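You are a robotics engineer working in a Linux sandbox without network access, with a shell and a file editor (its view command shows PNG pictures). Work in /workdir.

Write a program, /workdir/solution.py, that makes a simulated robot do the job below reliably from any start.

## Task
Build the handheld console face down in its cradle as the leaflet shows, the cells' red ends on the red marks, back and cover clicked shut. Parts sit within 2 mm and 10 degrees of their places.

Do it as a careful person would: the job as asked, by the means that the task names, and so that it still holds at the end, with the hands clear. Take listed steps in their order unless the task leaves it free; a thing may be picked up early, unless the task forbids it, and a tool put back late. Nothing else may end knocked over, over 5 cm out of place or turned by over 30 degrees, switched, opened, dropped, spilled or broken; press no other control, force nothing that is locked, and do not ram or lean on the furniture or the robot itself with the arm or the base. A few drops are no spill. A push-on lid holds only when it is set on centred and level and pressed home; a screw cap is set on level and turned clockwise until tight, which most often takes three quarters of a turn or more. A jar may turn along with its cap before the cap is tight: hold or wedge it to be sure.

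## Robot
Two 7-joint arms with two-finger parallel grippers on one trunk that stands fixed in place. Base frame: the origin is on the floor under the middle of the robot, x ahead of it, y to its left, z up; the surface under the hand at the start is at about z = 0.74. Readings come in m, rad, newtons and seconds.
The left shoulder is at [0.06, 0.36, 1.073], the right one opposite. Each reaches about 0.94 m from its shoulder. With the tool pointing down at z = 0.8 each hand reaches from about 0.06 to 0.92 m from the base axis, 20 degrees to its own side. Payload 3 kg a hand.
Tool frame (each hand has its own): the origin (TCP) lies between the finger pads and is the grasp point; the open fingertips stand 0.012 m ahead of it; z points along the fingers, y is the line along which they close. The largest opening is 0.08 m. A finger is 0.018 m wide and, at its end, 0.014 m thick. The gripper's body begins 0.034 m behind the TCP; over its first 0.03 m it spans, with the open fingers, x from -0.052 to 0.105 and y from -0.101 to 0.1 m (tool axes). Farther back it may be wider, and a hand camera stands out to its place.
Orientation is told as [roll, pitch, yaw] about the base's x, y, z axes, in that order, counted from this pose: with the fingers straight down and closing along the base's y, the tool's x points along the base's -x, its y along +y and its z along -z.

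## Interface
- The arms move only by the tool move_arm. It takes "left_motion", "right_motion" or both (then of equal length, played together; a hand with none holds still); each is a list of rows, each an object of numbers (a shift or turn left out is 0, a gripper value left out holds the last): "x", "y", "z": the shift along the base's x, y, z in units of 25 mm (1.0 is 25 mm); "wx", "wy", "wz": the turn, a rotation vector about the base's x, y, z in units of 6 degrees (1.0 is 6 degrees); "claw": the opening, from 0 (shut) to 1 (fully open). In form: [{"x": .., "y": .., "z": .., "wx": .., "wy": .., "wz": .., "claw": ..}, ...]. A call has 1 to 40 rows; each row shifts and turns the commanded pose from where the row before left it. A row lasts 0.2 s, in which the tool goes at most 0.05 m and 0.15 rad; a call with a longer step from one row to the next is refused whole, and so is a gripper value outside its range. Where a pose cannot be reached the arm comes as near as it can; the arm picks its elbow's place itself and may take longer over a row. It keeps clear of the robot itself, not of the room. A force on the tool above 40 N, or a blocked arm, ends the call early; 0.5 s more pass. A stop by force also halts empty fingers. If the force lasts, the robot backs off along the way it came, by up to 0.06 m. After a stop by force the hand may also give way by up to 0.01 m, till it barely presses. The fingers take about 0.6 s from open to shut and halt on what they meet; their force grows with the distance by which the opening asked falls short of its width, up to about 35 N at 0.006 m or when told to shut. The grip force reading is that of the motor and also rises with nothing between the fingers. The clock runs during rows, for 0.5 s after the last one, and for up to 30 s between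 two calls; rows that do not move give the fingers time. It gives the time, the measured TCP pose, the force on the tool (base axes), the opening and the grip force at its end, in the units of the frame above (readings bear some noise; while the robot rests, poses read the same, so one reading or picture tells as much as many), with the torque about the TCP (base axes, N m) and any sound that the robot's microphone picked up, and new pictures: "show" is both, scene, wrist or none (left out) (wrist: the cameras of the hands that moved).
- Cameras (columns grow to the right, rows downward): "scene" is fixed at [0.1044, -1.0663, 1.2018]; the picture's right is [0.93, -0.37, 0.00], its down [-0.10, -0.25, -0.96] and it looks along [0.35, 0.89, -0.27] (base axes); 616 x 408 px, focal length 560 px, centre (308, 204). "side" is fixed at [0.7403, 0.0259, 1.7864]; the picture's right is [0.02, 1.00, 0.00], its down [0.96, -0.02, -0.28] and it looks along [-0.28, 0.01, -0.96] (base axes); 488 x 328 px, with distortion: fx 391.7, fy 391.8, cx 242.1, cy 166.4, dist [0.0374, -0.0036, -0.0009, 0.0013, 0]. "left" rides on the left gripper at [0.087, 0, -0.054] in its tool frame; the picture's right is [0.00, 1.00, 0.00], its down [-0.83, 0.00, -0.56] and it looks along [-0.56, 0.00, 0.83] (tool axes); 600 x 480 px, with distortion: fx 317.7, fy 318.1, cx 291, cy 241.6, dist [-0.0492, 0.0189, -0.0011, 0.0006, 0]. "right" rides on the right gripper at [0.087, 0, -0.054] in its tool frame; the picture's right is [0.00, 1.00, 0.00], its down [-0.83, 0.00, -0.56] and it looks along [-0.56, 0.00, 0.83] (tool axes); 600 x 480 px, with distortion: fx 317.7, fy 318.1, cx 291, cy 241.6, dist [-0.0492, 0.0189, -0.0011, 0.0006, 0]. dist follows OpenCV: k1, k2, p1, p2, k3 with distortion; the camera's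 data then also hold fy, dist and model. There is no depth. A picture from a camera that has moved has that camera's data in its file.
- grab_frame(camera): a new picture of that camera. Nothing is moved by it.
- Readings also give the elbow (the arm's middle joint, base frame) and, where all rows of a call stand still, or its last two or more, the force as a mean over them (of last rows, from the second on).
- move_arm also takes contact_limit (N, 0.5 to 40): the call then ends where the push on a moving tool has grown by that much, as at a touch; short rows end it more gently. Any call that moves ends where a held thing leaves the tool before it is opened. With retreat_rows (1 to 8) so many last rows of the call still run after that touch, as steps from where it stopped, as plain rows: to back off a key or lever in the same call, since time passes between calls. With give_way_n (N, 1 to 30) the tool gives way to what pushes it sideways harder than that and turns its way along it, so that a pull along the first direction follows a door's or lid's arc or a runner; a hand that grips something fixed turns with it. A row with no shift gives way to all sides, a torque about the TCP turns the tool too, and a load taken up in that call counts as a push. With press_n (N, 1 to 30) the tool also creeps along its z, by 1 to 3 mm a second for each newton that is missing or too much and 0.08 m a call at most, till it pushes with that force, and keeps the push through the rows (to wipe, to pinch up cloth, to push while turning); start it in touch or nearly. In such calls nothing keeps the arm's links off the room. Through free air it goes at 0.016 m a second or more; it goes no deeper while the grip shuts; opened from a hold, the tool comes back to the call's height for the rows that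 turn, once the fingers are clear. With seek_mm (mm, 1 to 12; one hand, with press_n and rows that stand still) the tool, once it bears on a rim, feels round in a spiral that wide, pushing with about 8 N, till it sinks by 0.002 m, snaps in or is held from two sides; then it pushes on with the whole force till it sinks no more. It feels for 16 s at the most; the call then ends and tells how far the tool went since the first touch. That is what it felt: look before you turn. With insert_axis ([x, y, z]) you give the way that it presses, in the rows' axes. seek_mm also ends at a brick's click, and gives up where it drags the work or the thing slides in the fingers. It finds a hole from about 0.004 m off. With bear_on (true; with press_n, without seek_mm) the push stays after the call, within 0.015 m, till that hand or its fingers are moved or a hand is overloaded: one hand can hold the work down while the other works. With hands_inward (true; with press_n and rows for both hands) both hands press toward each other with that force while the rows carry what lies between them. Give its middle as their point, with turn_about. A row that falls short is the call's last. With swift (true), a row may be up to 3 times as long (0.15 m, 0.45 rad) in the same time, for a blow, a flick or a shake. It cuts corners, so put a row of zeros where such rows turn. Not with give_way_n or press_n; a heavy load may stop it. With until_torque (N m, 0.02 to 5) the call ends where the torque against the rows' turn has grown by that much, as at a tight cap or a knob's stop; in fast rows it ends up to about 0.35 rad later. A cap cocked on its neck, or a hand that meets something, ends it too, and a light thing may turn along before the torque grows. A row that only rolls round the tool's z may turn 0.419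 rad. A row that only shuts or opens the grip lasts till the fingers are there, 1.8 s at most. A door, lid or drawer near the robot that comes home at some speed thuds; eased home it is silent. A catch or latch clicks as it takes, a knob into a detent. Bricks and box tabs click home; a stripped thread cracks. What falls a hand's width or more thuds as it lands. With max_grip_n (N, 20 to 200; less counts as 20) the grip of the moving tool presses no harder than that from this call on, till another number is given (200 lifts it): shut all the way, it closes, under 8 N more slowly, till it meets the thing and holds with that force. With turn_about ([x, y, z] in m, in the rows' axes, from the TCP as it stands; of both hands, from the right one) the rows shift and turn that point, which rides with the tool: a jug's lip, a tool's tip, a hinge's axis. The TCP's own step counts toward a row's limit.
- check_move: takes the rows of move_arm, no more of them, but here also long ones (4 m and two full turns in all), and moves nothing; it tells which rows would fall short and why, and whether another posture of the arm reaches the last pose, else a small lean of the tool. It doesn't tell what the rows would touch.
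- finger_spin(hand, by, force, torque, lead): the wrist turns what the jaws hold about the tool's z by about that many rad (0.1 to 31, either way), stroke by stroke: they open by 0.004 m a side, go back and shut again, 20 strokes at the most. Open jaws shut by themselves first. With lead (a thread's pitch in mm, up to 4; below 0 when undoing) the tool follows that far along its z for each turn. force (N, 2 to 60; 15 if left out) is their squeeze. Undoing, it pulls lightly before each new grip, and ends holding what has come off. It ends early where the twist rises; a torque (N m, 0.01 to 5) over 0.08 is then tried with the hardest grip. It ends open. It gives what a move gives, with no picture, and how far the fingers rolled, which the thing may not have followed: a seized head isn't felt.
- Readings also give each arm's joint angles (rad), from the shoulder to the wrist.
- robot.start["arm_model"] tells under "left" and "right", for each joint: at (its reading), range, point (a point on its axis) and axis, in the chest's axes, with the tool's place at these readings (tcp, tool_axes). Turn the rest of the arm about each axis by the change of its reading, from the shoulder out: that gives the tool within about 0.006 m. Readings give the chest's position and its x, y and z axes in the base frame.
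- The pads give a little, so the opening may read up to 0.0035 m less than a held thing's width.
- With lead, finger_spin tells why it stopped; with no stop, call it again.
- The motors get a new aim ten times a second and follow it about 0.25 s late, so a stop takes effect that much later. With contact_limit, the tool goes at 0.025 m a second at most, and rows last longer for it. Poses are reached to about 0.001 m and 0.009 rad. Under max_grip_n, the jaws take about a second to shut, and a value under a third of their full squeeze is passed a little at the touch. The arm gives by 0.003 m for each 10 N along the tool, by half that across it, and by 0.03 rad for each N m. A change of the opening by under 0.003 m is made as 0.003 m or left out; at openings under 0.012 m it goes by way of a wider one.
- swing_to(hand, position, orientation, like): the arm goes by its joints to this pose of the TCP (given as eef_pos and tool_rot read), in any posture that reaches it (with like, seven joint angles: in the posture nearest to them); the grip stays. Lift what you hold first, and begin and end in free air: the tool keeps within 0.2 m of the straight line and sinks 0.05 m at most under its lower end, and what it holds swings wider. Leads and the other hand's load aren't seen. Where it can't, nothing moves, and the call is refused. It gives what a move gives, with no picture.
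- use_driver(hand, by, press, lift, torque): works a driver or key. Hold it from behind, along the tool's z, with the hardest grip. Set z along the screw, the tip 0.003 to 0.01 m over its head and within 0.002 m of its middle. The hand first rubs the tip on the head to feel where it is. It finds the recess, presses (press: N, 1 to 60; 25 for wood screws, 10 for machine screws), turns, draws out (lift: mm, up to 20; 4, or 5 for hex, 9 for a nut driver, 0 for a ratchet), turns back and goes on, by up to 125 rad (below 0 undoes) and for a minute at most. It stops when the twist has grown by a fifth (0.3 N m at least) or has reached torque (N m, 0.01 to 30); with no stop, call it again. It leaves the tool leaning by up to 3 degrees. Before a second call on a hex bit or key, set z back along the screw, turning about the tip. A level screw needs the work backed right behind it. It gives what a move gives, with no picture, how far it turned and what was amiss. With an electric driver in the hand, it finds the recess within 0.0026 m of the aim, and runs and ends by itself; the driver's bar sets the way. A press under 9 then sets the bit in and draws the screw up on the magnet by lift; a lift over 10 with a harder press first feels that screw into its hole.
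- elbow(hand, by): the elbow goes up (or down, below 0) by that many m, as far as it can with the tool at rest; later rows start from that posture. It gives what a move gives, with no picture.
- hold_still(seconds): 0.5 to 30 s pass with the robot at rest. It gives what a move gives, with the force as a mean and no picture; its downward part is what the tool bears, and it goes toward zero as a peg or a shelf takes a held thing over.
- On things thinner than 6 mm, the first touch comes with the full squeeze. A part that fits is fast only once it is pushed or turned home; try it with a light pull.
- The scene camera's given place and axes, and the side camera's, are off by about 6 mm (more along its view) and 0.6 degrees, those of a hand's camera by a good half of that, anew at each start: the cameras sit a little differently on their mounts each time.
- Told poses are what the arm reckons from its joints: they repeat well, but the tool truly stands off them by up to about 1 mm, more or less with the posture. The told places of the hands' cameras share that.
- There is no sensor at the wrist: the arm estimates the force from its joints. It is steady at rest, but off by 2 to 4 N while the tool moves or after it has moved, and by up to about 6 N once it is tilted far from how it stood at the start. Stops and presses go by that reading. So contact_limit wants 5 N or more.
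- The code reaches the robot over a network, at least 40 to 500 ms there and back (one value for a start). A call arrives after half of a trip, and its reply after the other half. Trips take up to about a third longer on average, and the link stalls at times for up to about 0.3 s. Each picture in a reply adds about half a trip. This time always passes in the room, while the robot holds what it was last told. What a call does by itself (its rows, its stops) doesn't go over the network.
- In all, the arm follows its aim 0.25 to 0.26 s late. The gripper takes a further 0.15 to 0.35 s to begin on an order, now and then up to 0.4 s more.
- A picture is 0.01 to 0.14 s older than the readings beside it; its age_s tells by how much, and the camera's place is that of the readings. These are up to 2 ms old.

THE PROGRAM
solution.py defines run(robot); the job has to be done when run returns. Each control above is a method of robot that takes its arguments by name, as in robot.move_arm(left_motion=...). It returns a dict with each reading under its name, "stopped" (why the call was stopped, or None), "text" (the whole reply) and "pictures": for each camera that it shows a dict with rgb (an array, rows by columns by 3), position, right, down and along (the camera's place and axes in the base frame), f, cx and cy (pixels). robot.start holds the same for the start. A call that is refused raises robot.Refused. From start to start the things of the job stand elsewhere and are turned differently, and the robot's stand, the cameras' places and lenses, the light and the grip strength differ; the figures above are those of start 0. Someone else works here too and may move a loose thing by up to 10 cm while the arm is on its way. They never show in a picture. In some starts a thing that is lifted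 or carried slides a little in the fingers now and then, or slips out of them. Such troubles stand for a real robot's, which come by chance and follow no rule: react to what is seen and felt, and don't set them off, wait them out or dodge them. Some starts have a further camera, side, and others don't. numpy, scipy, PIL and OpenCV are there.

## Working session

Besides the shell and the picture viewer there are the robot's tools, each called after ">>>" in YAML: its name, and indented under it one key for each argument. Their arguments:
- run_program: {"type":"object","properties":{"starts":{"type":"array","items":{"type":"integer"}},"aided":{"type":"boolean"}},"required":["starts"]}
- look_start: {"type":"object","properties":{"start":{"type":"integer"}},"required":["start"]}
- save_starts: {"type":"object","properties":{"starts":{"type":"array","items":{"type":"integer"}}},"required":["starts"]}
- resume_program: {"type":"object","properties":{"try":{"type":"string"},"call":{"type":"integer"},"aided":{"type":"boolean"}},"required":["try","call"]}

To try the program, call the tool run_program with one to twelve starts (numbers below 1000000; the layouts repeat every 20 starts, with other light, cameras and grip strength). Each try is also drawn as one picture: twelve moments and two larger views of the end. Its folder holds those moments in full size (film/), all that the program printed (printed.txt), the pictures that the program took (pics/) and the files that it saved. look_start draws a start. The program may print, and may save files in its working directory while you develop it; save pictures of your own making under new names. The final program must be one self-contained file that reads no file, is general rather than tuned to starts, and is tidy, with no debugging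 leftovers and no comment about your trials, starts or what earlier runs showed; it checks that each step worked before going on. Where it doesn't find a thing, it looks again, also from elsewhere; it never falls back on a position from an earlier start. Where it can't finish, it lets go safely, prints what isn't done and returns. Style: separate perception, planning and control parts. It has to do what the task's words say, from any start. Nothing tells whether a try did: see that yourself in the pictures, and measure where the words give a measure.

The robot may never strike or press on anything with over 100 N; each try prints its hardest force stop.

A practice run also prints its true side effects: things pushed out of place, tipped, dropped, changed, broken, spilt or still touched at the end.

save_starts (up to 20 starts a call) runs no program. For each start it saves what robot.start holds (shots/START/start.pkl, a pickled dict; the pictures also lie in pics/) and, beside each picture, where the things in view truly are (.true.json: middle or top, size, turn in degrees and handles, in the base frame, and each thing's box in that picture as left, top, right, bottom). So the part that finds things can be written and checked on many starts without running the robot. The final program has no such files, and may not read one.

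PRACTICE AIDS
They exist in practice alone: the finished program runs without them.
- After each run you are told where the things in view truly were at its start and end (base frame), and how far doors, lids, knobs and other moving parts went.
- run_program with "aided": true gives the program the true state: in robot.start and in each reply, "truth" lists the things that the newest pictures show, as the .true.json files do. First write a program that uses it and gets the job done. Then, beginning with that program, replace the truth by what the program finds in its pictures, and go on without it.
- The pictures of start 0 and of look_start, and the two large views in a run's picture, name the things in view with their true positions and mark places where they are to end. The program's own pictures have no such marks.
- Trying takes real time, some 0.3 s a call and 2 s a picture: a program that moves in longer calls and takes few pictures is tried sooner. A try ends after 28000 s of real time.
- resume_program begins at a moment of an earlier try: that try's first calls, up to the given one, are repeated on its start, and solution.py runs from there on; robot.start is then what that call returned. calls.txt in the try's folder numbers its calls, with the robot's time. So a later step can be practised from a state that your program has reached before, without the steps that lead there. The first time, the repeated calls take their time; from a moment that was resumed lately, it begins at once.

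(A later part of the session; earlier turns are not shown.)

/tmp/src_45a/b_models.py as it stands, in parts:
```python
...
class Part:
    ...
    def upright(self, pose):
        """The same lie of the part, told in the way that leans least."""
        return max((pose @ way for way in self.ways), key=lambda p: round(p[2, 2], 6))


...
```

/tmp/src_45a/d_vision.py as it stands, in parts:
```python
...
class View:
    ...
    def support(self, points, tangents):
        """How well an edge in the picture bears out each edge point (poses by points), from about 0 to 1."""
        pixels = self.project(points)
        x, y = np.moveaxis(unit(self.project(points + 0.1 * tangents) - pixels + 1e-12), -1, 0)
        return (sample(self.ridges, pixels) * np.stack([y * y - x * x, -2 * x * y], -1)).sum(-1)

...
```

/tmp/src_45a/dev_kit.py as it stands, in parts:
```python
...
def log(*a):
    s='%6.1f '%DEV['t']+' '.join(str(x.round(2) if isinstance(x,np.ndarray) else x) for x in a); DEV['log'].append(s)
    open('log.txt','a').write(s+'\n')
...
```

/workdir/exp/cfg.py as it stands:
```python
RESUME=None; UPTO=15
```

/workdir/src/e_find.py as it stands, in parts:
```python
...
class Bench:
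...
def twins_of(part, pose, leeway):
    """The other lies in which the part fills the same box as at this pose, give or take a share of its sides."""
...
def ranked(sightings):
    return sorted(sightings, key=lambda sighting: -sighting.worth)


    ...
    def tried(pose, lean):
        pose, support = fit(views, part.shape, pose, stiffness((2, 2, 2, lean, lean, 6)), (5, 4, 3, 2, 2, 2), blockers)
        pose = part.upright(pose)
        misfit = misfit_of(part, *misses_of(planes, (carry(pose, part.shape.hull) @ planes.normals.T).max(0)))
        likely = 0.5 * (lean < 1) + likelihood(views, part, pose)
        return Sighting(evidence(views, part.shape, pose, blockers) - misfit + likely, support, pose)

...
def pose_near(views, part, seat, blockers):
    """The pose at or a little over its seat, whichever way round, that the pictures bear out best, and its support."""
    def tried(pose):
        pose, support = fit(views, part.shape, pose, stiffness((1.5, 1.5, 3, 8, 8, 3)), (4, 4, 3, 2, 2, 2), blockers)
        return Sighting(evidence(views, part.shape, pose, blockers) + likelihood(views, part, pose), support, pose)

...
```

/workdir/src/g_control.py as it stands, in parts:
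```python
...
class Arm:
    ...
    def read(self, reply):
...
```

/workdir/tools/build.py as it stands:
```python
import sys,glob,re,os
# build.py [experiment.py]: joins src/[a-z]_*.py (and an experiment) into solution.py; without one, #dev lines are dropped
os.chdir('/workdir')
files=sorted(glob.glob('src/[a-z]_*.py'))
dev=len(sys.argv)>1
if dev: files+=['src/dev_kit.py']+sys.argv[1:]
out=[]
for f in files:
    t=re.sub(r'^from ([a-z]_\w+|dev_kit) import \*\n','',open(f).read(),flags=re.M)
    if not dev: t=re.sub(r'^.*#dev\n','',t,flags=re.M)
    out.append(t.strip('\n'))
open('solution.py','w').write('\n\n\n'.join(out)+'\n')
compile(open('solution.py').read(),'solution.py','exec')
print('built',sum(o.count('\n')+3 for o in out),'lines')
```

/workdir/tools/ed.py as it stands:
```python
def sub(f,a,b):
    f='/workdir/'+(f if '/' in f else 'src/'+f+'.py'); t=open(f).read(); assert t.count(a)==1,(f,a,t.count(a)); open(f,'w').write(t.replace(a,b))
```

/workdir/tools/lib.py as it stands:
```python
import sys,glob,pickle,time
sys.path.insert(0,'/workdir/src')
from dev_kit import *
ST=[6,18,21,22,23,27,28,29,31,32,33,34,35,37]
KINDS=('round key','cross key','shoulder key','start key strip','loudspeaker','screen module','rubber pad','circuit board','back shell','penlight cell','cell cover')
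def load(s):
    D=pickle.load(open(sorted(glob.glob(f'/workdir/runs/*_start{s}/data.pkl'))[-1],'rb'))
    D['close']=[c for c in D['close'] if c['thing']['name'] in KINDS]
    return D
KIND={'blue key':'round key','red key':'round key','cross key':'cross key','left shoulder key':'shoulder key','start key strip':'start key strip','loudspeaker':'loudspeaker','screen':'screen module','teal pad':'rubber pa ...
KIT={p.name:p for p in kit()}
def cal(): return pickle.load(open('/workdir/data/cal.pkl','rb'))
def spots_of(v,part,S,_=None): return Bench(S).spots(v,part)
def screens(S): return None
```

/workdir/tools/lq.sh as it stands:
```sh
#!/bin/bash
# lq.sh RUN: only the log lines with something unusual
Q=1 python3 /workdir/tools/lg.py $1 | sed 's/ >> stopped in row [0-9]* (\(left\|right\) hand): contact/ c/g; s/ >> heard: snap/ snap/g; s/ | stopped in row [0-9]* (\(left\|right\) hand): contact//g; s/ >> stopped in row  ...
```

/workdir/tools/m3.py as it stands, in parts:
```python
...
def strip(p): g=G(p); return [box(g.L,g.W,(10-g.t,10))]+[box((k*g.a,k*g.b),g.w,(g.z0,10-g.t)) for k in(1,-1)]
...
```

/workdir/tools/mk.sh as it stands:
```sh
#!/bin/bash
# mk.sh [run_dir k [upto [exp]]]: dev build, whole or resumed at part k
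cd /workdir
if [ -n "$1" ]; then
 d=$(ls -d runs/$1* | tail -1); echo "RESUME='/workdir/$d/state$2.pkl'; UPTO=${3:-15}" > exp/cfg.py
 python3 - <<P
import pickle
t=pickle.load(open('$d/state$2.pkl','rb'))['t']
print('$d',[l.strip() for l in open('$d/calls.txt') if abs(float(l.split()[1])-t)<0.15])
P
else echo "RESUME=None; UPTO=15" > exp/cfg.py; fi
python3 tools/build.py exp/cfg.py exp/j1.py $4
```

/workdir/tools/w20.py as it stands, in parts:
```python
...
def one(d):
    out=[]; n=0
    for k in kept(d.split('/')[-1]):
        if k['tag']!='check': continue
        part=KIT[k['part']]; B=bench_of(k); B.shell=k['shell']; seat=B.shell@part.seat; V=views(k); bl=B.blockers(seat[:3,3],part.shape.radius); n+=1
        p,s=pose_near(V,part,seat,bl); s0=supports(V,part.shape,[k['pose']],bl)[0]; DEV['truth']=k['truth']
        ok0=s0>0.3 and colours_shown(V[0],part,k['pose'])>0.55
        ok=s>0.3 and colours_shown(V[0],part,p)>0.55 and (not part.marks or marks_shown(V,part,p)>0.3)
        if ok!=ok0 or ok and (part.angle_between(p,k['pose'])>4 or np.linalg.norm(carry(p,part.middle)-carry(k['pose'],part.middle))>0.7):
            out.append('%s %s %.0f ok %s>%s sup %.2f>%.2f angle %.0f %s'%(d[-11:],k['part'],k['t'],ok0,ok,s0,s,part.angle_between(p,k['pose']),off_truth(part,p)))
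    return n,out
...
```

```bash
cd /workdir; cp -r src /tmp/src_046; bash tools/lq.sh 046 620; grep -h BEARS runs/046*/log.txt | cut -c1-120; grep -h settle runs/046*/log.txt | awk '{print $NF}' | grep -v BEARS | sort -n | sed -n '1p;$p'
```

```text
== 046_start100
245.2 CROSS KEY: SEATL 0>0 d9.0 LIFT[-0.02, -0.05, -2.27, -0.02, 0.58, 0.06, 0.35] ok
662.7 PURPLE PA: SEATR 0>0 d6.8 LEFT_TOOL ok
== 046_start101
609.4 LOUDSPEAK: seen(141,-301,-11 t175 s0.54 w2.2) restR 19>48 d0.0 [SHORT right [ 876.9 -355.4  826.4] [ 2.   -1.36  6.57  0.61 -0.34  0.15] -35 [-0.115, 1.047, 0.154, 1.178, 0.054, 0.616, -0.274]] [SHORT right [ 827.8 -359.3  771.8] [-0.17  1.09 -5.81 -0.66  0.32  0.05] -35 [-0.129, 0.991, 0.148, 1.44, 0.052, 0.422, -0.288]] seen(-123,-58,3 t117 s0.46 w1.5) restR 27>42 d0.0 LIFT[-0.01, -0.2, -2.03, -0.0, 0.15, -0.21, 0.45] SEATR 0>0 d5.7 ok
== 046_start102
1348.5 COVER: SEATL 0>0 d0.0 LEFT_TOOL [SETBACK the part did not get where it should] SEATL 0>0 d0.0 HOVER[2.43, -0.41, 3.25, 0.45, -0.46, 0.79, 0.24] c [SETBACK the part has slid in the fingers] SEATL 0>0 d0.0 CHECK(0.2,0.2,1.6|0,-1,0|0.39) snap ok
== 046_start103
139.0 BLUE KEY: seen(-191,208,-16 t76 s0.38 w1.4) [cannot follow left] [cannot follow left] restL 22>48 d0.0 LIFT[0.0, -0.02, -2.07, 0.05, -0.05, -0.07, 0.52] SEATL 0>0 d3.7 ok
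256.4 RED KEY: seen(-45,-108,-2 t0 s0.23 w0.5) seen(-143,67,4 t0 s0.21 w-1.2) seen(-142,157,4 t0 s0.24 w-0.8) seen(67,344,6 t26 s0.19 w-2.2) [nothing at [ 0.08 -0.17 12.18]] SEATR 0>0 d9.0 ok
554.1 RIGHT SHO: seen(-193,-208,-11 t33 s0.60 w2.4) restR 33>0 d0.0 [SHORT right [ 397.1 -162.9  791. ] [12.79  2.47 22.39 -0.13  0.06 -0.08] -69 [1.658, 0.684, -0.881, 2.892, -0.07, -0.569, 0.929]] [SHORT right [ 390.4 -164.1  791.9] [ 6.32  1.12  0.9  -0.13  0.06 -0.32] -68 [1.679, 0.679, -0.883, 2.911, -0.054, -0.574, 0.929]] [SHORT right [ 389.6 -163.5  789.1] [ 5.52  1.72 26.87 -0.39  0.19 -0.41] -68 [1.688, 0.691, -0.887, 2.906, -0.07, -0.567, 0.949]] [SETBACK the fingers met something on their way down] seen(-193,-208,-11 t33 s0.54 w1.8) restR 33>0 d0.0 SEATR 0>0 d0.0 ok
1371.7 COVER: seen(-180,341,-12 t23 s0.63 w2.5) restL 23>0 d0.0 [SETBACK the place is taken] seen(-180,342,-12 t24 s0.68 w2.6) restL 24>0 d0.0 SEATL 0>0 d0.0 HOVER[0.74, -0.02, -0.16, 0.13, -0.08, 0.13, 0.57] c [SETBACK the part did not go in] SEATL 0>0 d0.0 CHECK(0.1,0.5,1.9|-0,-1,-0|0.41) c snap ok
== 046_start104
202.1 RED KEY: SEATR 0>0 d9.0 CHECK(0.4,0.2,3.9|0,-2,-1|0.13) seen(13,62,2 t19 s0.53 w1.2) [drawing [-0.16 -2.52 -0.  ] [-0.8 -0.3  2. ]] [drawn [-0.6  0.5  1.7]] ok
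1076.2 NEAR CELL: SEATL 0>0 d5.6 LEFT_TOOL [SETBACK the part did not get where it should] rescR 36>36 d0.0 tight SEATR 0>0 d5.6 HOVER[-0.07, -0.05, -0.56, -0.0, -0.33, 0.32, 0.62] CHECK(-0.1,0.6,6.9|0,0,-0|0.52) c snap ok
1349.3 COVER: seen(-49,362,-7 t27 s0.56 w1.3) restL 27>0 d0.0 [SETBACK the place is taken] seen(-49,362,-6 t27 s0.59 w1.2) restL 27>0 d0.0 SEATL 0>0 d0.0 CHECK(0.4,-0.2,2.0|0,-1,-0|0.45) snap CHECK(0.2,-0.1,1.8|-0,-4,-0|0.32) CHECK(0.0,-0.2,1.9|-0,-4,-0|0.32)
== 046_start92
831.8 BACK SHEL: SEATL 0>0 d0.0 REF[-1.43, -0.38, -0.01, -0.01, 0.01, -0.05, 0.34] CHECK(-0.0,-0.4,1.6|0,0,0|0.50) [SHORT left [688.38  -8.54 806.8 ] [ 0.49 -0.52  3.98 -0.12 -0.4   0.04] 75 [0.379, 0.904, 0.197, 1.407, -0.209, 0.845, 0.637]] snap ok
924.0 NEAR CELL: rescL 6>6 d0.0 tight SEATL 0>0 d5.6 HOVER[0.0, -0.03, 0.62, 0.18, 0.48, 0.43, 0.54] CHECK(0.2,0.5,6.7|0,-0,0|0.51) c snap ok
== 046_start93
139.9 BLUE KEY: restR 0>0 d0.0 SEATL 0>0 d3.7 REF[-0.66, -0.16, 0.0, -0.0, -0.0, -0.0, 0.29] [SETBACK the fingers did not close on the part] SEATL 0>0 d8.1 ok
== 046_start94
845.7 PURPLE PA: SEATR 0>0 d6.8 LEFT_TOOL [SETBACK the part did not get where it should] SEATR 0>0 d6.8 ok
1313.7 COVER: seen(-189,247,-7 t19 s0.56 w1.8) restL 19>0 d0.0 [SETBACK the place is taken] seen(-189,246,-7 t19 s0.63 w2.6) restL 19>0 d0.0 [SHORT left [382.13 236.83 834.5 ] [  9.06 -51.22   9.12  -3.13  -2.75   0.94] -149 [1.66, 0.323, -1.351, 3.03, -0.583, -0.4, -2.616]] SEATL 0>0 d0.0 c CHECK(0.0,-0.1,1.6|-0,0,0|0.42) snap ok
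== 046_start95
231.6 CROSS KEY: restR 6>6 d0.0 tight SEATR 0>0 d9.0 ok
859.7 BACK SHEL: SEATL 0>0 d0.0 HOVER[-0.06, 0.15, 0.6, -0.34, 0.4, -0.21, 0.39] CHECK(-0.4,-0.2,1.1|0,0,0|0.49) c snap ok
== 046_start96
928.9 BACK SHEL: SEATL 0>0 d0.0 LIFT[-0.06, -0.03, -2.98, -0.11, 0.57, -0.3, 0.11] HOVER[2.47, -0.05, 3.19, 0.07, 0.27, -0.14, 0.08] c [SETBACK the part has slid in the fingers] SEATL 0>0 d0.0 LEFT_TOOL [SETBACK the part did not get where it should] SEATL 0>0 d0.0 ok snap ok
1220.9 FAR CELL: SEATL 2>0 d5.6 CHECK(-0.3,0.1,7.0|1,2,1|0.47) [SHORT left [747.83  41.03 814.8 ] [ 1.42  0.11  4.18 -0.17 -0.06 -0.08] 70 [0.482, 0.991, -0.07, 1.203, 0.075, 0.948, 0.403]] snap ok
== 046_start97
== 046_start99
1049.3 COVER: seen(-182,340,-7 t20 s0.64 w2.5) restL 20>0 d0.0 SEATL 0>0 d0.0 ok restL 49>60 d0.0 REF[-0.33, 0.04, -0.01, 0.0, 0.01, 0.73, 0.29] LIFT[-0.02, -0.33, -2.68, 0.31, 0.7, -0.27, 0.4] seen(-136,-45,13 t180 s0.69 w5.5) restR 36>60 d0.0 [SHORT right [ 497.8 -109.5  797.9] [ 0.12  0.23  5.69  0.13 -0.   -0.07] -29 [-0.133, 0.634, 0.574, 2.604, 0.035, -0.576, -0.574]] [SHORT right [ 498.  -110.1  793.1] [ 0.72  0.04 20.93 -0.24  0.57 -0.06] -29 [-0.155, 0.654, 0.602, 2.597, 0.075, -0.567, -0.623]] [SETBACK the fingers met something on their way down] seen(-135,-45,13 t180 s0.66 w5.4) restL 54>42 d0.0 seen(-
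1309.5    settle 13 [-0.1  -0.53  0.12] [ 0.15 -0.07  0.09] 0.0 BEARS
-4.0
2.9
```

```bash
cd /workdir; sed -n '/COVER/,$p' runs/046_start99/log.txt | grep -v "settle\|gripped\|refined" | cut -c1-190; cd tools; python3 kv.py 046_start99 seen,check cover 0:1200 
```

```text
1049.3 COVER
1060.5   seen left [-181.5  340.3   -7.3] tilt 20 doubt 0.07 sup 0.64 worth 2.54 n3 TRUE [-0.4 -0.5  0.6] tilt 20
1060.5   plan restage left w 44 open 53 lean 20>0 yaw -40>-75 drop 0.0 tcp [ 0.   0.  17.2]  
1081.2    lifted [-0.07  0.02 -0.13  0.57 -0.07 -0.27] 0.53 43.2
1087.5    down [-0.18  0.71  0.1  -0.07 -0.02  0.15] [1.3 0.5 0.4] entry 0.5 drop 0.0
1100.0   seen left [-120.2   30.8   -6.1] tilt 0 doubt 0.10 sup 0.59 worth 2.28 n3 TRUE [ 0.5 -0.6  0.3] tilt 0
1100.0   plan SEAT left w 44 open 53 lean 0>0 yaw -75>-90 drop 0.0 tcp [ 0.   0.  17.2]  
1107.6    shell [-0.01  0.12 -0.08 -0.01 -0.    0.11] 0.49
1119.8    lifted [-0.04 -0.13 -0.32  0.08 -0.11  0.11] 0.55 43.2
1122.6    hover [ 0.1  -0.04 -0.08 -0.03  0.07  0.02] 0.55 43.2
1124.8    hover [ 0.01  0.   -0.03 -0.11  0.14 -0.06] 0.56 43.2
1127.8    down [ 0.72 -0.28  1.59 -0.1  -0.03  0.01] [0.8 0.5 2.3] entry 14.9 drop 1.2
1139.7    shell [ 0.42 -0.29 -0.56  0.07 -0.06  0.35] 0.63
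1139.7   CHECK [ 0.29 -0.13  0.38] [-179.6    0.4   -0.7] 0.35 col 1.00 TRUE [ 0.6 -0.8  1.2] tilt 0
1139.7   plan restage left w 64 open 73 lean 49>60 yaw -0>-135 drop 0.0 tcp [-9.4  0.   0.5]  
1162.4    lifted [-0.02 -0.33 -2.68  0.31  0.7  -0.27] 0.40 64.3
1174.1    down [ 0.78 -0.1   0.57  0.01 -0.24  0.15] [4.2 0.1 3.1] entry 0.5 drop 0.0
1188.3   seen left [-135.6  -44.9   12.6] tilt 180 doubt 0.10 sup 0.69 worth 5.49 n3 TRUE [-0.2  0.1 -0.2] tilt 180
1198.3    UNWIND [-2.442, 0.918, 2.073, 2.663, -0.841, 1.199, 0.25]
1204.8    to [0.562, -0.75, -0.956, 2.684, -0.693, 1.068, 0.14] [ 0.13 -0.17 -0.4   0.06  0.06 -0.  ]
1204.8   plan restage right w 64 open 73 lean 36>60 yaw 46>120 drop 0.0 tcp [6.5 0.  0.1]  
1213.8    SHORT right [ 497.8 -109.5  797.9] [ 0.12  0.23  5.69  0.13 -0.   -0.07] -29 [-0.133, 0.634, 0.574, 2.604, 0.035, -0.576, -0.574]
1217.1    SHORT right [ 498.  -110.1  793.1] [ 0.72  0.04 20.93 -0.24  0.57 -0.06] -29 [-0.155, 0.654, 0.602, 2.597, 0.075, -0.567, -0.623]
1217.1   SETBACK the fingers met something on their way down
1235.2   seen right [-135.4  -45.    12.8] tilt 180 doubt 0.08 sup 0.66 worth 5.38 n5 TRUE [-0.4  0.2 -0.3] tilt 180
1245.2   plan restage left w 64 open 73 lean 54>42 yaw -134>-45 drop 0.0 tcp [12.1 -0.  -3.5]  
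1263.6    lifted [-0.01 -0.1   0.13 -0.12 -0.12  0.22] 0.66 64.0
1274.0    down [-0.44  0.12 -0.12 -0.11  0.1  -0.11] [-0.1  2.5  1.3] entry 0.5 drop 0.0
1292.4   seen left [-98.2 -62.   12.5] tilt 180 doubt 0.09 sup 0.69 worth 5.35 n3 TRUE [ 0.3 -0.1 -0.1] tilt 180
1302.5   plan restage right w 64 open 73 lean 48>36 yaw 136>120 drop 0.0 tcp [-9.4  0.   0.5]  
1326.4    lifted [ 0.09 -0.22 -0.12 -0.23  0.16  0.17] 0.62 64.0
1334.1    down [ 0.4  -0.46  0.11 -0.18 -0.16 -0.03] [-0.3  1.2 -1.4] entry 0.5 drop 0.0
1347.1   seen right [-105.3  -69.7   16.4] tilt 90 doubt 0.83 sup 0.65 worth 3.56 n3 TRUE [-0.3 -0.2  0. ] tilt 90
1356.3    UNWIND [-2.592, 0.752, 2.194, 2.69, -0.682, 1.066, 0.129]
1361.3    to [-0.464, -0.456, 0.066, 2.73, 0.033, 0.866, -0.429] [ 0.1  -0.3  -0.1  -0.29  0.11  0.23]
1361.3   plan restage left w 64 open 73 lean 42>48 yaw -61>-150 drop 0.0 tcp [21.4  0.  17.4]  
1383.3    lifted [-0.03  0.15  0.4  -0.06  0.06  0.4 ] 0.46 64.0
1393.4    down [ 0.85  0.5  -0.02  0.1  -0.03  0.11] [ 4.9 -0.2  1.4] entry 0.5 drop 0.0
1405.6   seen left [-110.4  -58.6   -6. ] tilt 0 doubt 0.07 sup 0.59 worth 2.37 n3 TRUE [ 0.5 -0.4  0.5] tilt 0
1405.6   plan SEAT left w 44 open 53 lean 0>0 yaw -60>-90 drop 0.0 tcp [ 0.   0.  17.2]  
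1414.7    shell [ 0.44  0.09 -0.21  0.02  0.01  0.37] 0.51
1427.2    lifted [-0.02 -0.17 -0.43 -0.1   0.01  0.07] 0.48 43.2
1430.2    hover [ 0.11 -0.04 -0.11  0.02  0.06 -0.02] 0.53 43.2
1437.3    hover [ 0.07 -0.01 -0.04 -0.02  0.02 -0.06] 0.58 43.2
1440.3    down [ 0.27  0.3   1.83  0.1   0.12 -0.15] [1.1 0.2 2.9] entry 14.9 drop 1.2
1452.1    shell [ 0.53 -0.26 -0.63  0.08 -0.06  0.36] 0.63
1452.1   CHECK [0.39 0.21 1.84] [-0.1 -0.9 -0. ] 0.43 col 1.00 TRUE [0.5 0.2 1.2] tilt 0
1468.6    touched [ 0.35 -0.65  2.03] [-0.8  1.6  6.3]
1470.3    pressed 7.9 [ 0.45 -0.85  1.93] [-2.4  2.9  9.8]
1471.9    pressed 13.0 [ 0.45 -1.15  1.83] [-2.1  3.3 14.9]
1473.5      >> heard: snap
1473.5    pressed 15.9 [-0.05 -0.75  0.53] [-5.3  5.4 17.8]
1484.1    shell [ 0.26 -0.2  -0.81  0.05 -0.08  0.33] 0.62
1484.1   CHECK [0.31 0.06 1.17] [ 0.2 -4.4  0. ] 0.37 col 1.00 TRUE [-0.2  0.1  0.4] tilt 0
1489.1 peak MB 229
12
```

View /workdir/view/kv.png

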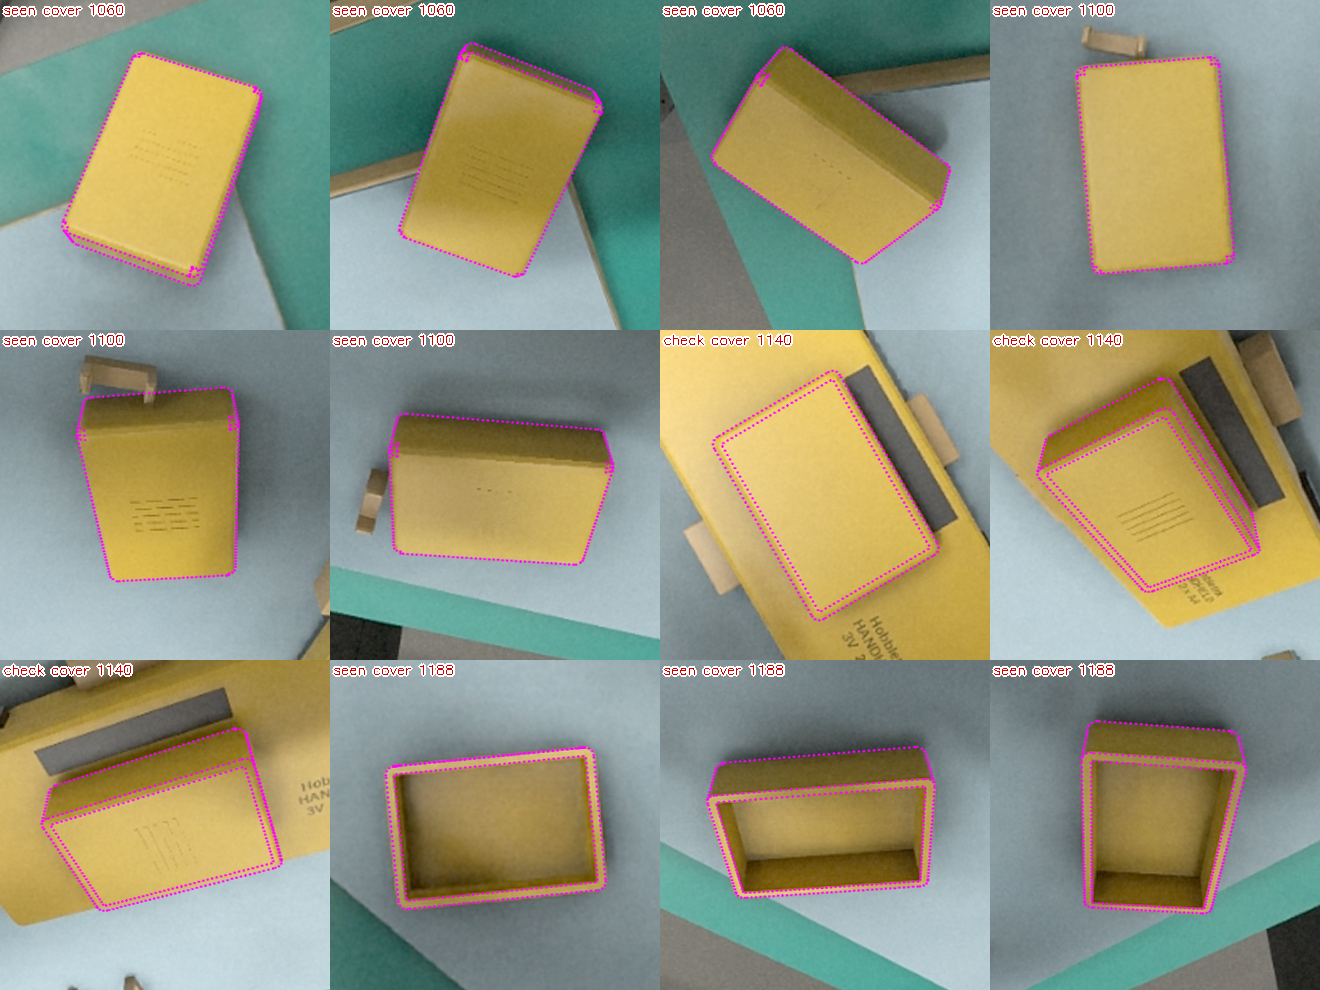

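```bash
cd /workdir/tools; cat > /tmp/e6.py <<'E'
from ed import sub
sub('b_models',"self.steadiness = 1.0 if self.size[:2].min() > 3 * self.size[2] else 0.1","self.steadiness = 1.0 if self.size[:2].min() > 30 else 0.1")
sub('e_find',"a flat part is seldom turned over","a broad part is seldom turned over")
sub('e_find','''    best = ranked([best] + [tried(part.upright(twin)) for twin in twins_of(part, best.pose, 0.001)])[0]
    return best.pose, best.support
''','''    twins = ranked(tried(part.upright(twin)) for twin in twins_of(part, best.pose, 0.001))
    return twins[0] if twins[0].worth > best.worth + 0.2 else best
''')
sub('e_find','''    """The pose at or a little over its seat, whichever way round, that the pictures bear out best, and its support."""''','''    """The best sighting of the part at or a little over its seat, the wrong way round if that is clearly better."""''')
sub('e_find','def pose_near(','def sighting_near(')
sub('h_scout',"pose, support = pose_near(","_, support, pose = sighting_near(")
E
PYTHONPATH=. python3 /tmp/e6.py; sed -i 's/p,s=pose_near(/_,s,p=sighting_near(/' w20.py; OMP_NUM_THREADS=1 timeout 570 python3 w20.py
```

```text
815
031_start69 far cell 1104 ok True>True sup 0.45>0.45 angle 1 TRUE [0.5 0.8 0.4] tilt 6
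043_start96 screen 882 ok True>True sup 0.56>0.68 angle 180 TRUE [ 0.3  0.2 -0.3] tilt 0
044_start96 screen 882 ok True>True sup 0.54>0.66 angle 180 TRUE [ 0.2  0.3 -0.3] tilt 0
046_start99 cover 1140 ok True>True sup 0.35>0.41 angle 179 TRUE [ 0.5 -0.7 -0.6] tilt 0
```

```bash
cd /workdir; sed -n '/RED KEY/,/CROSS KEY/p' runs/046_start103/log.txt | grep -v "settle\|gripped\|refined" | cut -c1-170; sed -n '/COVER/,$p' runs/046_start103/log.txt | cut -c1-170 | sed -n 1,28p; sed -n '/BLUE/,/RED KEY/p' runs/046_start93/log.txt | cut -c1-170
```

```text
 256.4 RED KEY
 269.9   seen left [ -44.7 -107.7   -1.6] tilt 0 doubt 0.14 sup 0.23 worth 0.51 n3 TRUE [-68.2 -47.6  -4.7] tilt 0
 283.0   seen left [-143.    67.3    3.7] tilt 0 doubt 0.41 sup 0.21 worth -1.25 n3 TRUE [140.9 -20.6  -6. ] tilt 0
 295.0   seen left [-141.6  157.3    4. ] tilt 0 doubt 0.43 sup 0.24 worth -0.80 n3 TRUE [ 139.5 -110.6   -6.3] tilt 0
 306.7   seen left [ 67.  343.5   6.3] tilt 26 doubt 0.73 sup 0.19 worth -2.20 n3 TRUE [ -67.7 -298.2   -8.7] tilt 0
 324.6    UNWIND [-2.367, 1.03, 2.021, 2.653, -0.929, 1.286, 0.319]
 330.5    to [0.127, -0.522, -0.545, 2.721, -0.332, 0.908, -0.147] [-0.23  0.19 -0.2  -0.23  0.11  0.11]
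 345.2   nothing at [ 0.08 -0.17 12.18]
 360.0   seen right [-112.6 -154.7   -6.1] tilt 0 doubt 0.16 sup 0.68 worth 4.42 n5 TRUE [-0.2 -0.6 -0. ] tilt 0
 360.0   plan SEAT right w 13 open 22 lean 0>0 yaw 87>97 drop 9.0 tcp [ 0.   0.  19.8]  
 369.3    shell [-0.21 -0.08  0.26  0.    0.01 -0.01] 0.55
 381.4    lifted [ 0.    0.04 -0.83  0.1  -0.18  0.  ] 0.49 12.2
 385.0    hover [ 0.03  0.03 -0.01 -0.41  0.35 -0.  ] 0.47 12.2
 388.7    hover [ 0.12  0.01 -0.11 -0.39  0.16 -0.  ] 0.56 12.2
 388.7    down [-0.01  0.07  9.48 -0.32 -0.15 -0.33] [ 0.2 -2.6  0.7] entry 9.6 drop 9.6
 402.0    shell [ 0.02  0.13 -0.01 -0.17 -0.16  0.  ] 0.57
 402.0   CHECK [ 0.12 -0.   -0.05] [ 2.4 -1.  -0. ] 0.68 col 1.00 TRUE [ 0.2 -0.5 -0.1] tilt 0
 402.0 CROSS KEY
1371.7 COVER
1383.2   seen left [-179.8  341.1  -12. ] tilt 23 doubt 0.10 sup 0.63 worth 2.54 n3 TRUE [ 0.1 -0.2 -0.2] tilt 24
1383.2   plan restage left w 64 open 73 lean 23>0 yaw -35>-60 drop 0.0 tcp [ 0.   0.  17.2]  
1389.2   SETBACK the place is taken
1401.0   seen left [-179.8  341.6  -11.5] tilt 24 doubt 0.09 sup 0.68 worth 2.56 n3 TRUE [ 0.1 -0.7 -0.6] tilt 24
1401.0   plan restage left w 64 open 73 lean 24>0 yaw -35>-60 drop 0.0 tcp [ 0.   0.  17.2]  
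1415.4    refined [ 0.13 -1.03  0.01  0.   -0.   -0.1 ] 0.46
1420.0    settle 0 [-0.43 -0.39  0.07] [ 0.03  0.01 -0.03] 0.0 
1422.5    gripped 64.1 of 64.0 17.0
1424.2    lifted [-0.07  0.03 -0.01 -0.3   1.09 -0.28] 0.54 64.1
1431.1    down [ 0.52 -0.61  0.6   0.06  0.02  0.17] [-1.8  0.8  0.5] entry 0.5 drop 0.0
1443.8   seen left [-130.1  -11.8   -6.2] tilt 0 doubt 0.07 sup 0.60 worth 2.43 n3 TRUE [ 0.6 -0.1  0.2] tilt 0
1443.8   plan SEAT left w 44 open 53 lean 0>0 yaw -150>-90 drop 0.0 tcp [ 0.   0.  17.2]  
1450.5    shell [ 0.22  0.08 -0.18 -0.03 -0.05 -0.29] 0.49
1455.9    refined [-0.33  0.04 -0.02 -0.    0.   -0.06] 0.49
1458.9    settle 0 [0.48 0.09 0.31] [-0.2   0.01 -0.31] 0.0 
1461.4    gripped 43.2 of 44.0 18.5
1463.1    lifted [ 0.01 -0.12 -0.4   0.3  -0.23 -0.03] 0.46 43.2
1467.4    hover [ 0.05  0.09  0.36  0.3  -0.63  0.45] 0.53 43.2
1472.8    settle 4 [ 0.1  -0.02  0.07] [ 0.21  0.07 -0.11] 0.8 
1473.7    hover [ 0.74 -0.02 -0.16  0.13 -0.08  0.13] 0.57 43.2
1476.1      >> stopped in row 7 (left hand): the force on the tool changed by as much as was asked; the commanded pose now lies on the row's line, as far along as the too
1476.1    down [ 0.22  0.12 10.26 -0.2  -0.04 -0.23] [-2.3  0.2 -1.3] entry 14.9 drop 1.2
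1486.4   SETBACK the part did not go in
1497.8   seen left [-129.2  -12.    -5.7] tilt 0 doubt 0.07 sup 0.54 worth 2.57 n3 TRUE [ 0.2 -0.1 -0.3] tilt 0
1497.8   plan SEAT left w 44 open 53 lean 0>0 yaw -149>-90 drop 0.0 tcp [ 0.   0.  17.2]  
1504.1    shell [ 0.35  0.22 -0.11 -0.04  0.06 -0.34] 0.48
1509.5    refined [ 0.07  0.3   0.   -0.    0.   -0.1 ] 0.53
 139.9 BLUE KEY
 148.6   seen right [ -67.9 -325.9   -6. ] tilt 0 doubt 0.16 sup 0.62 worth 3.70 n3 TRUE [-0.   0.  -0.1] tilt 0
 148.6   plan restage right w 13 open 22 lean 0>0 yaw -64>-0 drop 0.0 tcp [ 0.   0.  18.8]  
 161.5    refined [ 0.08 -0.38  0.   -0.   -0.   -0.  ] 0.65
 167.4    settle 1 [ 0.02  0.32 -0.1 ] [0.  0.  0.1] -0.3 
 169.2    gripped 11.8 of 13.0 20.8
 170.7    lifted [ 0.01 -0.02  0.01  0.16 -0.37  0.  ] 0.51 11.8
 176.6    down [ 0.67  0.29 -0.3   0.07 -0.08 -0.  ] [-0.9  0.5 -0.2] entry 0.5 drop 0.0
 189.3   seen right [-149.5  -69.6   -6. ] tilt 0 doubt 0.10 sup 0.61 worth 3.66 n3 TRUE [ 0.3 -0.  -0.1] tilt 0
 194.9   plan SEAT left w 13 open 22 lean 0>0 yaw -44>-22 drop 3.7 tcp [ 0.   0.  19.8]  
 200.3    shell [ 0.09 -0.12  0.14  0.13  0.04  0.07] 0.57
 205.1    refined [-0.66 -0.16  0.   -0.   -0.   -0.  ] 0.29
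 207.8    settle 0 [ 0.16 -0.12  0.2 ] [-0.04 -0.12  0.01] 0.0 
 210.0    gripped 0.0 of 13.0 0.0
 212.9   SETBACK the fingers did not close on the part
 231.9   seen left [ -90.2 -119.1   -6. ] tilt 0 doubt 0.13 sup 0.64 worth 3.87 n5 TRUE [-0.4  0.5 -0.1] tilt 0
 231.9   plan SEAT left w 13 open 22 lean 0>0 yaw -30>-22 drop 8.1 tcp [ 0.   0.  19.8]  
 238.2    shell [-0.19 -0.41  0.1   0.11  0.09  0.07] 0.56
 243.0    refined [-0.16 -0.09 -0.   -0.   -0.   -0.  ] 0.67
 246.8    settle 0 [ 0.01  0.34 -0.2 ] [0.   0.   0.21] 0.0 
 248.8    gripped 11.8 of 13.0 20.3
 250.3    lifted [ 0.01 -0.01 -0.63 -0.22 -0.11 -0.  ] 0.57 11.8
 253.4    hover [-0.13  0.04 -0.01 -0.15 -0.44  0.  ] 0.57 11.8
 254.6    settle 1 [ 0.02 -0.03  0.06] [ 0.    0.05 -0.11] 0.4 
 255.4    hover [ 0.01  0.03 -0.01 -0.12 -0.05  0.  ] 0.55 11.8
 255.4    down [ 0.04 -0.03  9.03 -0.01  0.18 -0.11] [ 0.5 -0.3 -1. ] entry 9.0 drop 9.0
 268.4    shell [-0.08 -0.14  0.06  0.07  0.08  0.04] 0.52
 268.4   CHECK [ 0.13 -0.17 -0.13] [-2.  -0.7  0. ] 0.75 col 1.00 TRUE [ 0.1  0.1 -0.2] tilt 0
 268.4 RED KEY
```

```bash
cd /workdir; cat > tools/ends.py <<'E'
# ends.py RUN: the last true pose of each part from the kept truth, against its seat
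from kv import *
import os
for d in sorted(glob.glob('/workdir/runs/'+sys.argv[1]+'*')):
    L=open(d+'/log.txt').read()
    print(d.split('/')[-1],L.count('SETBACK'),L.count('passed its limit'),L.strip().split('\n')[-1][:60])
E
tools/mk.sh
```

```text
built 2267 lines
```

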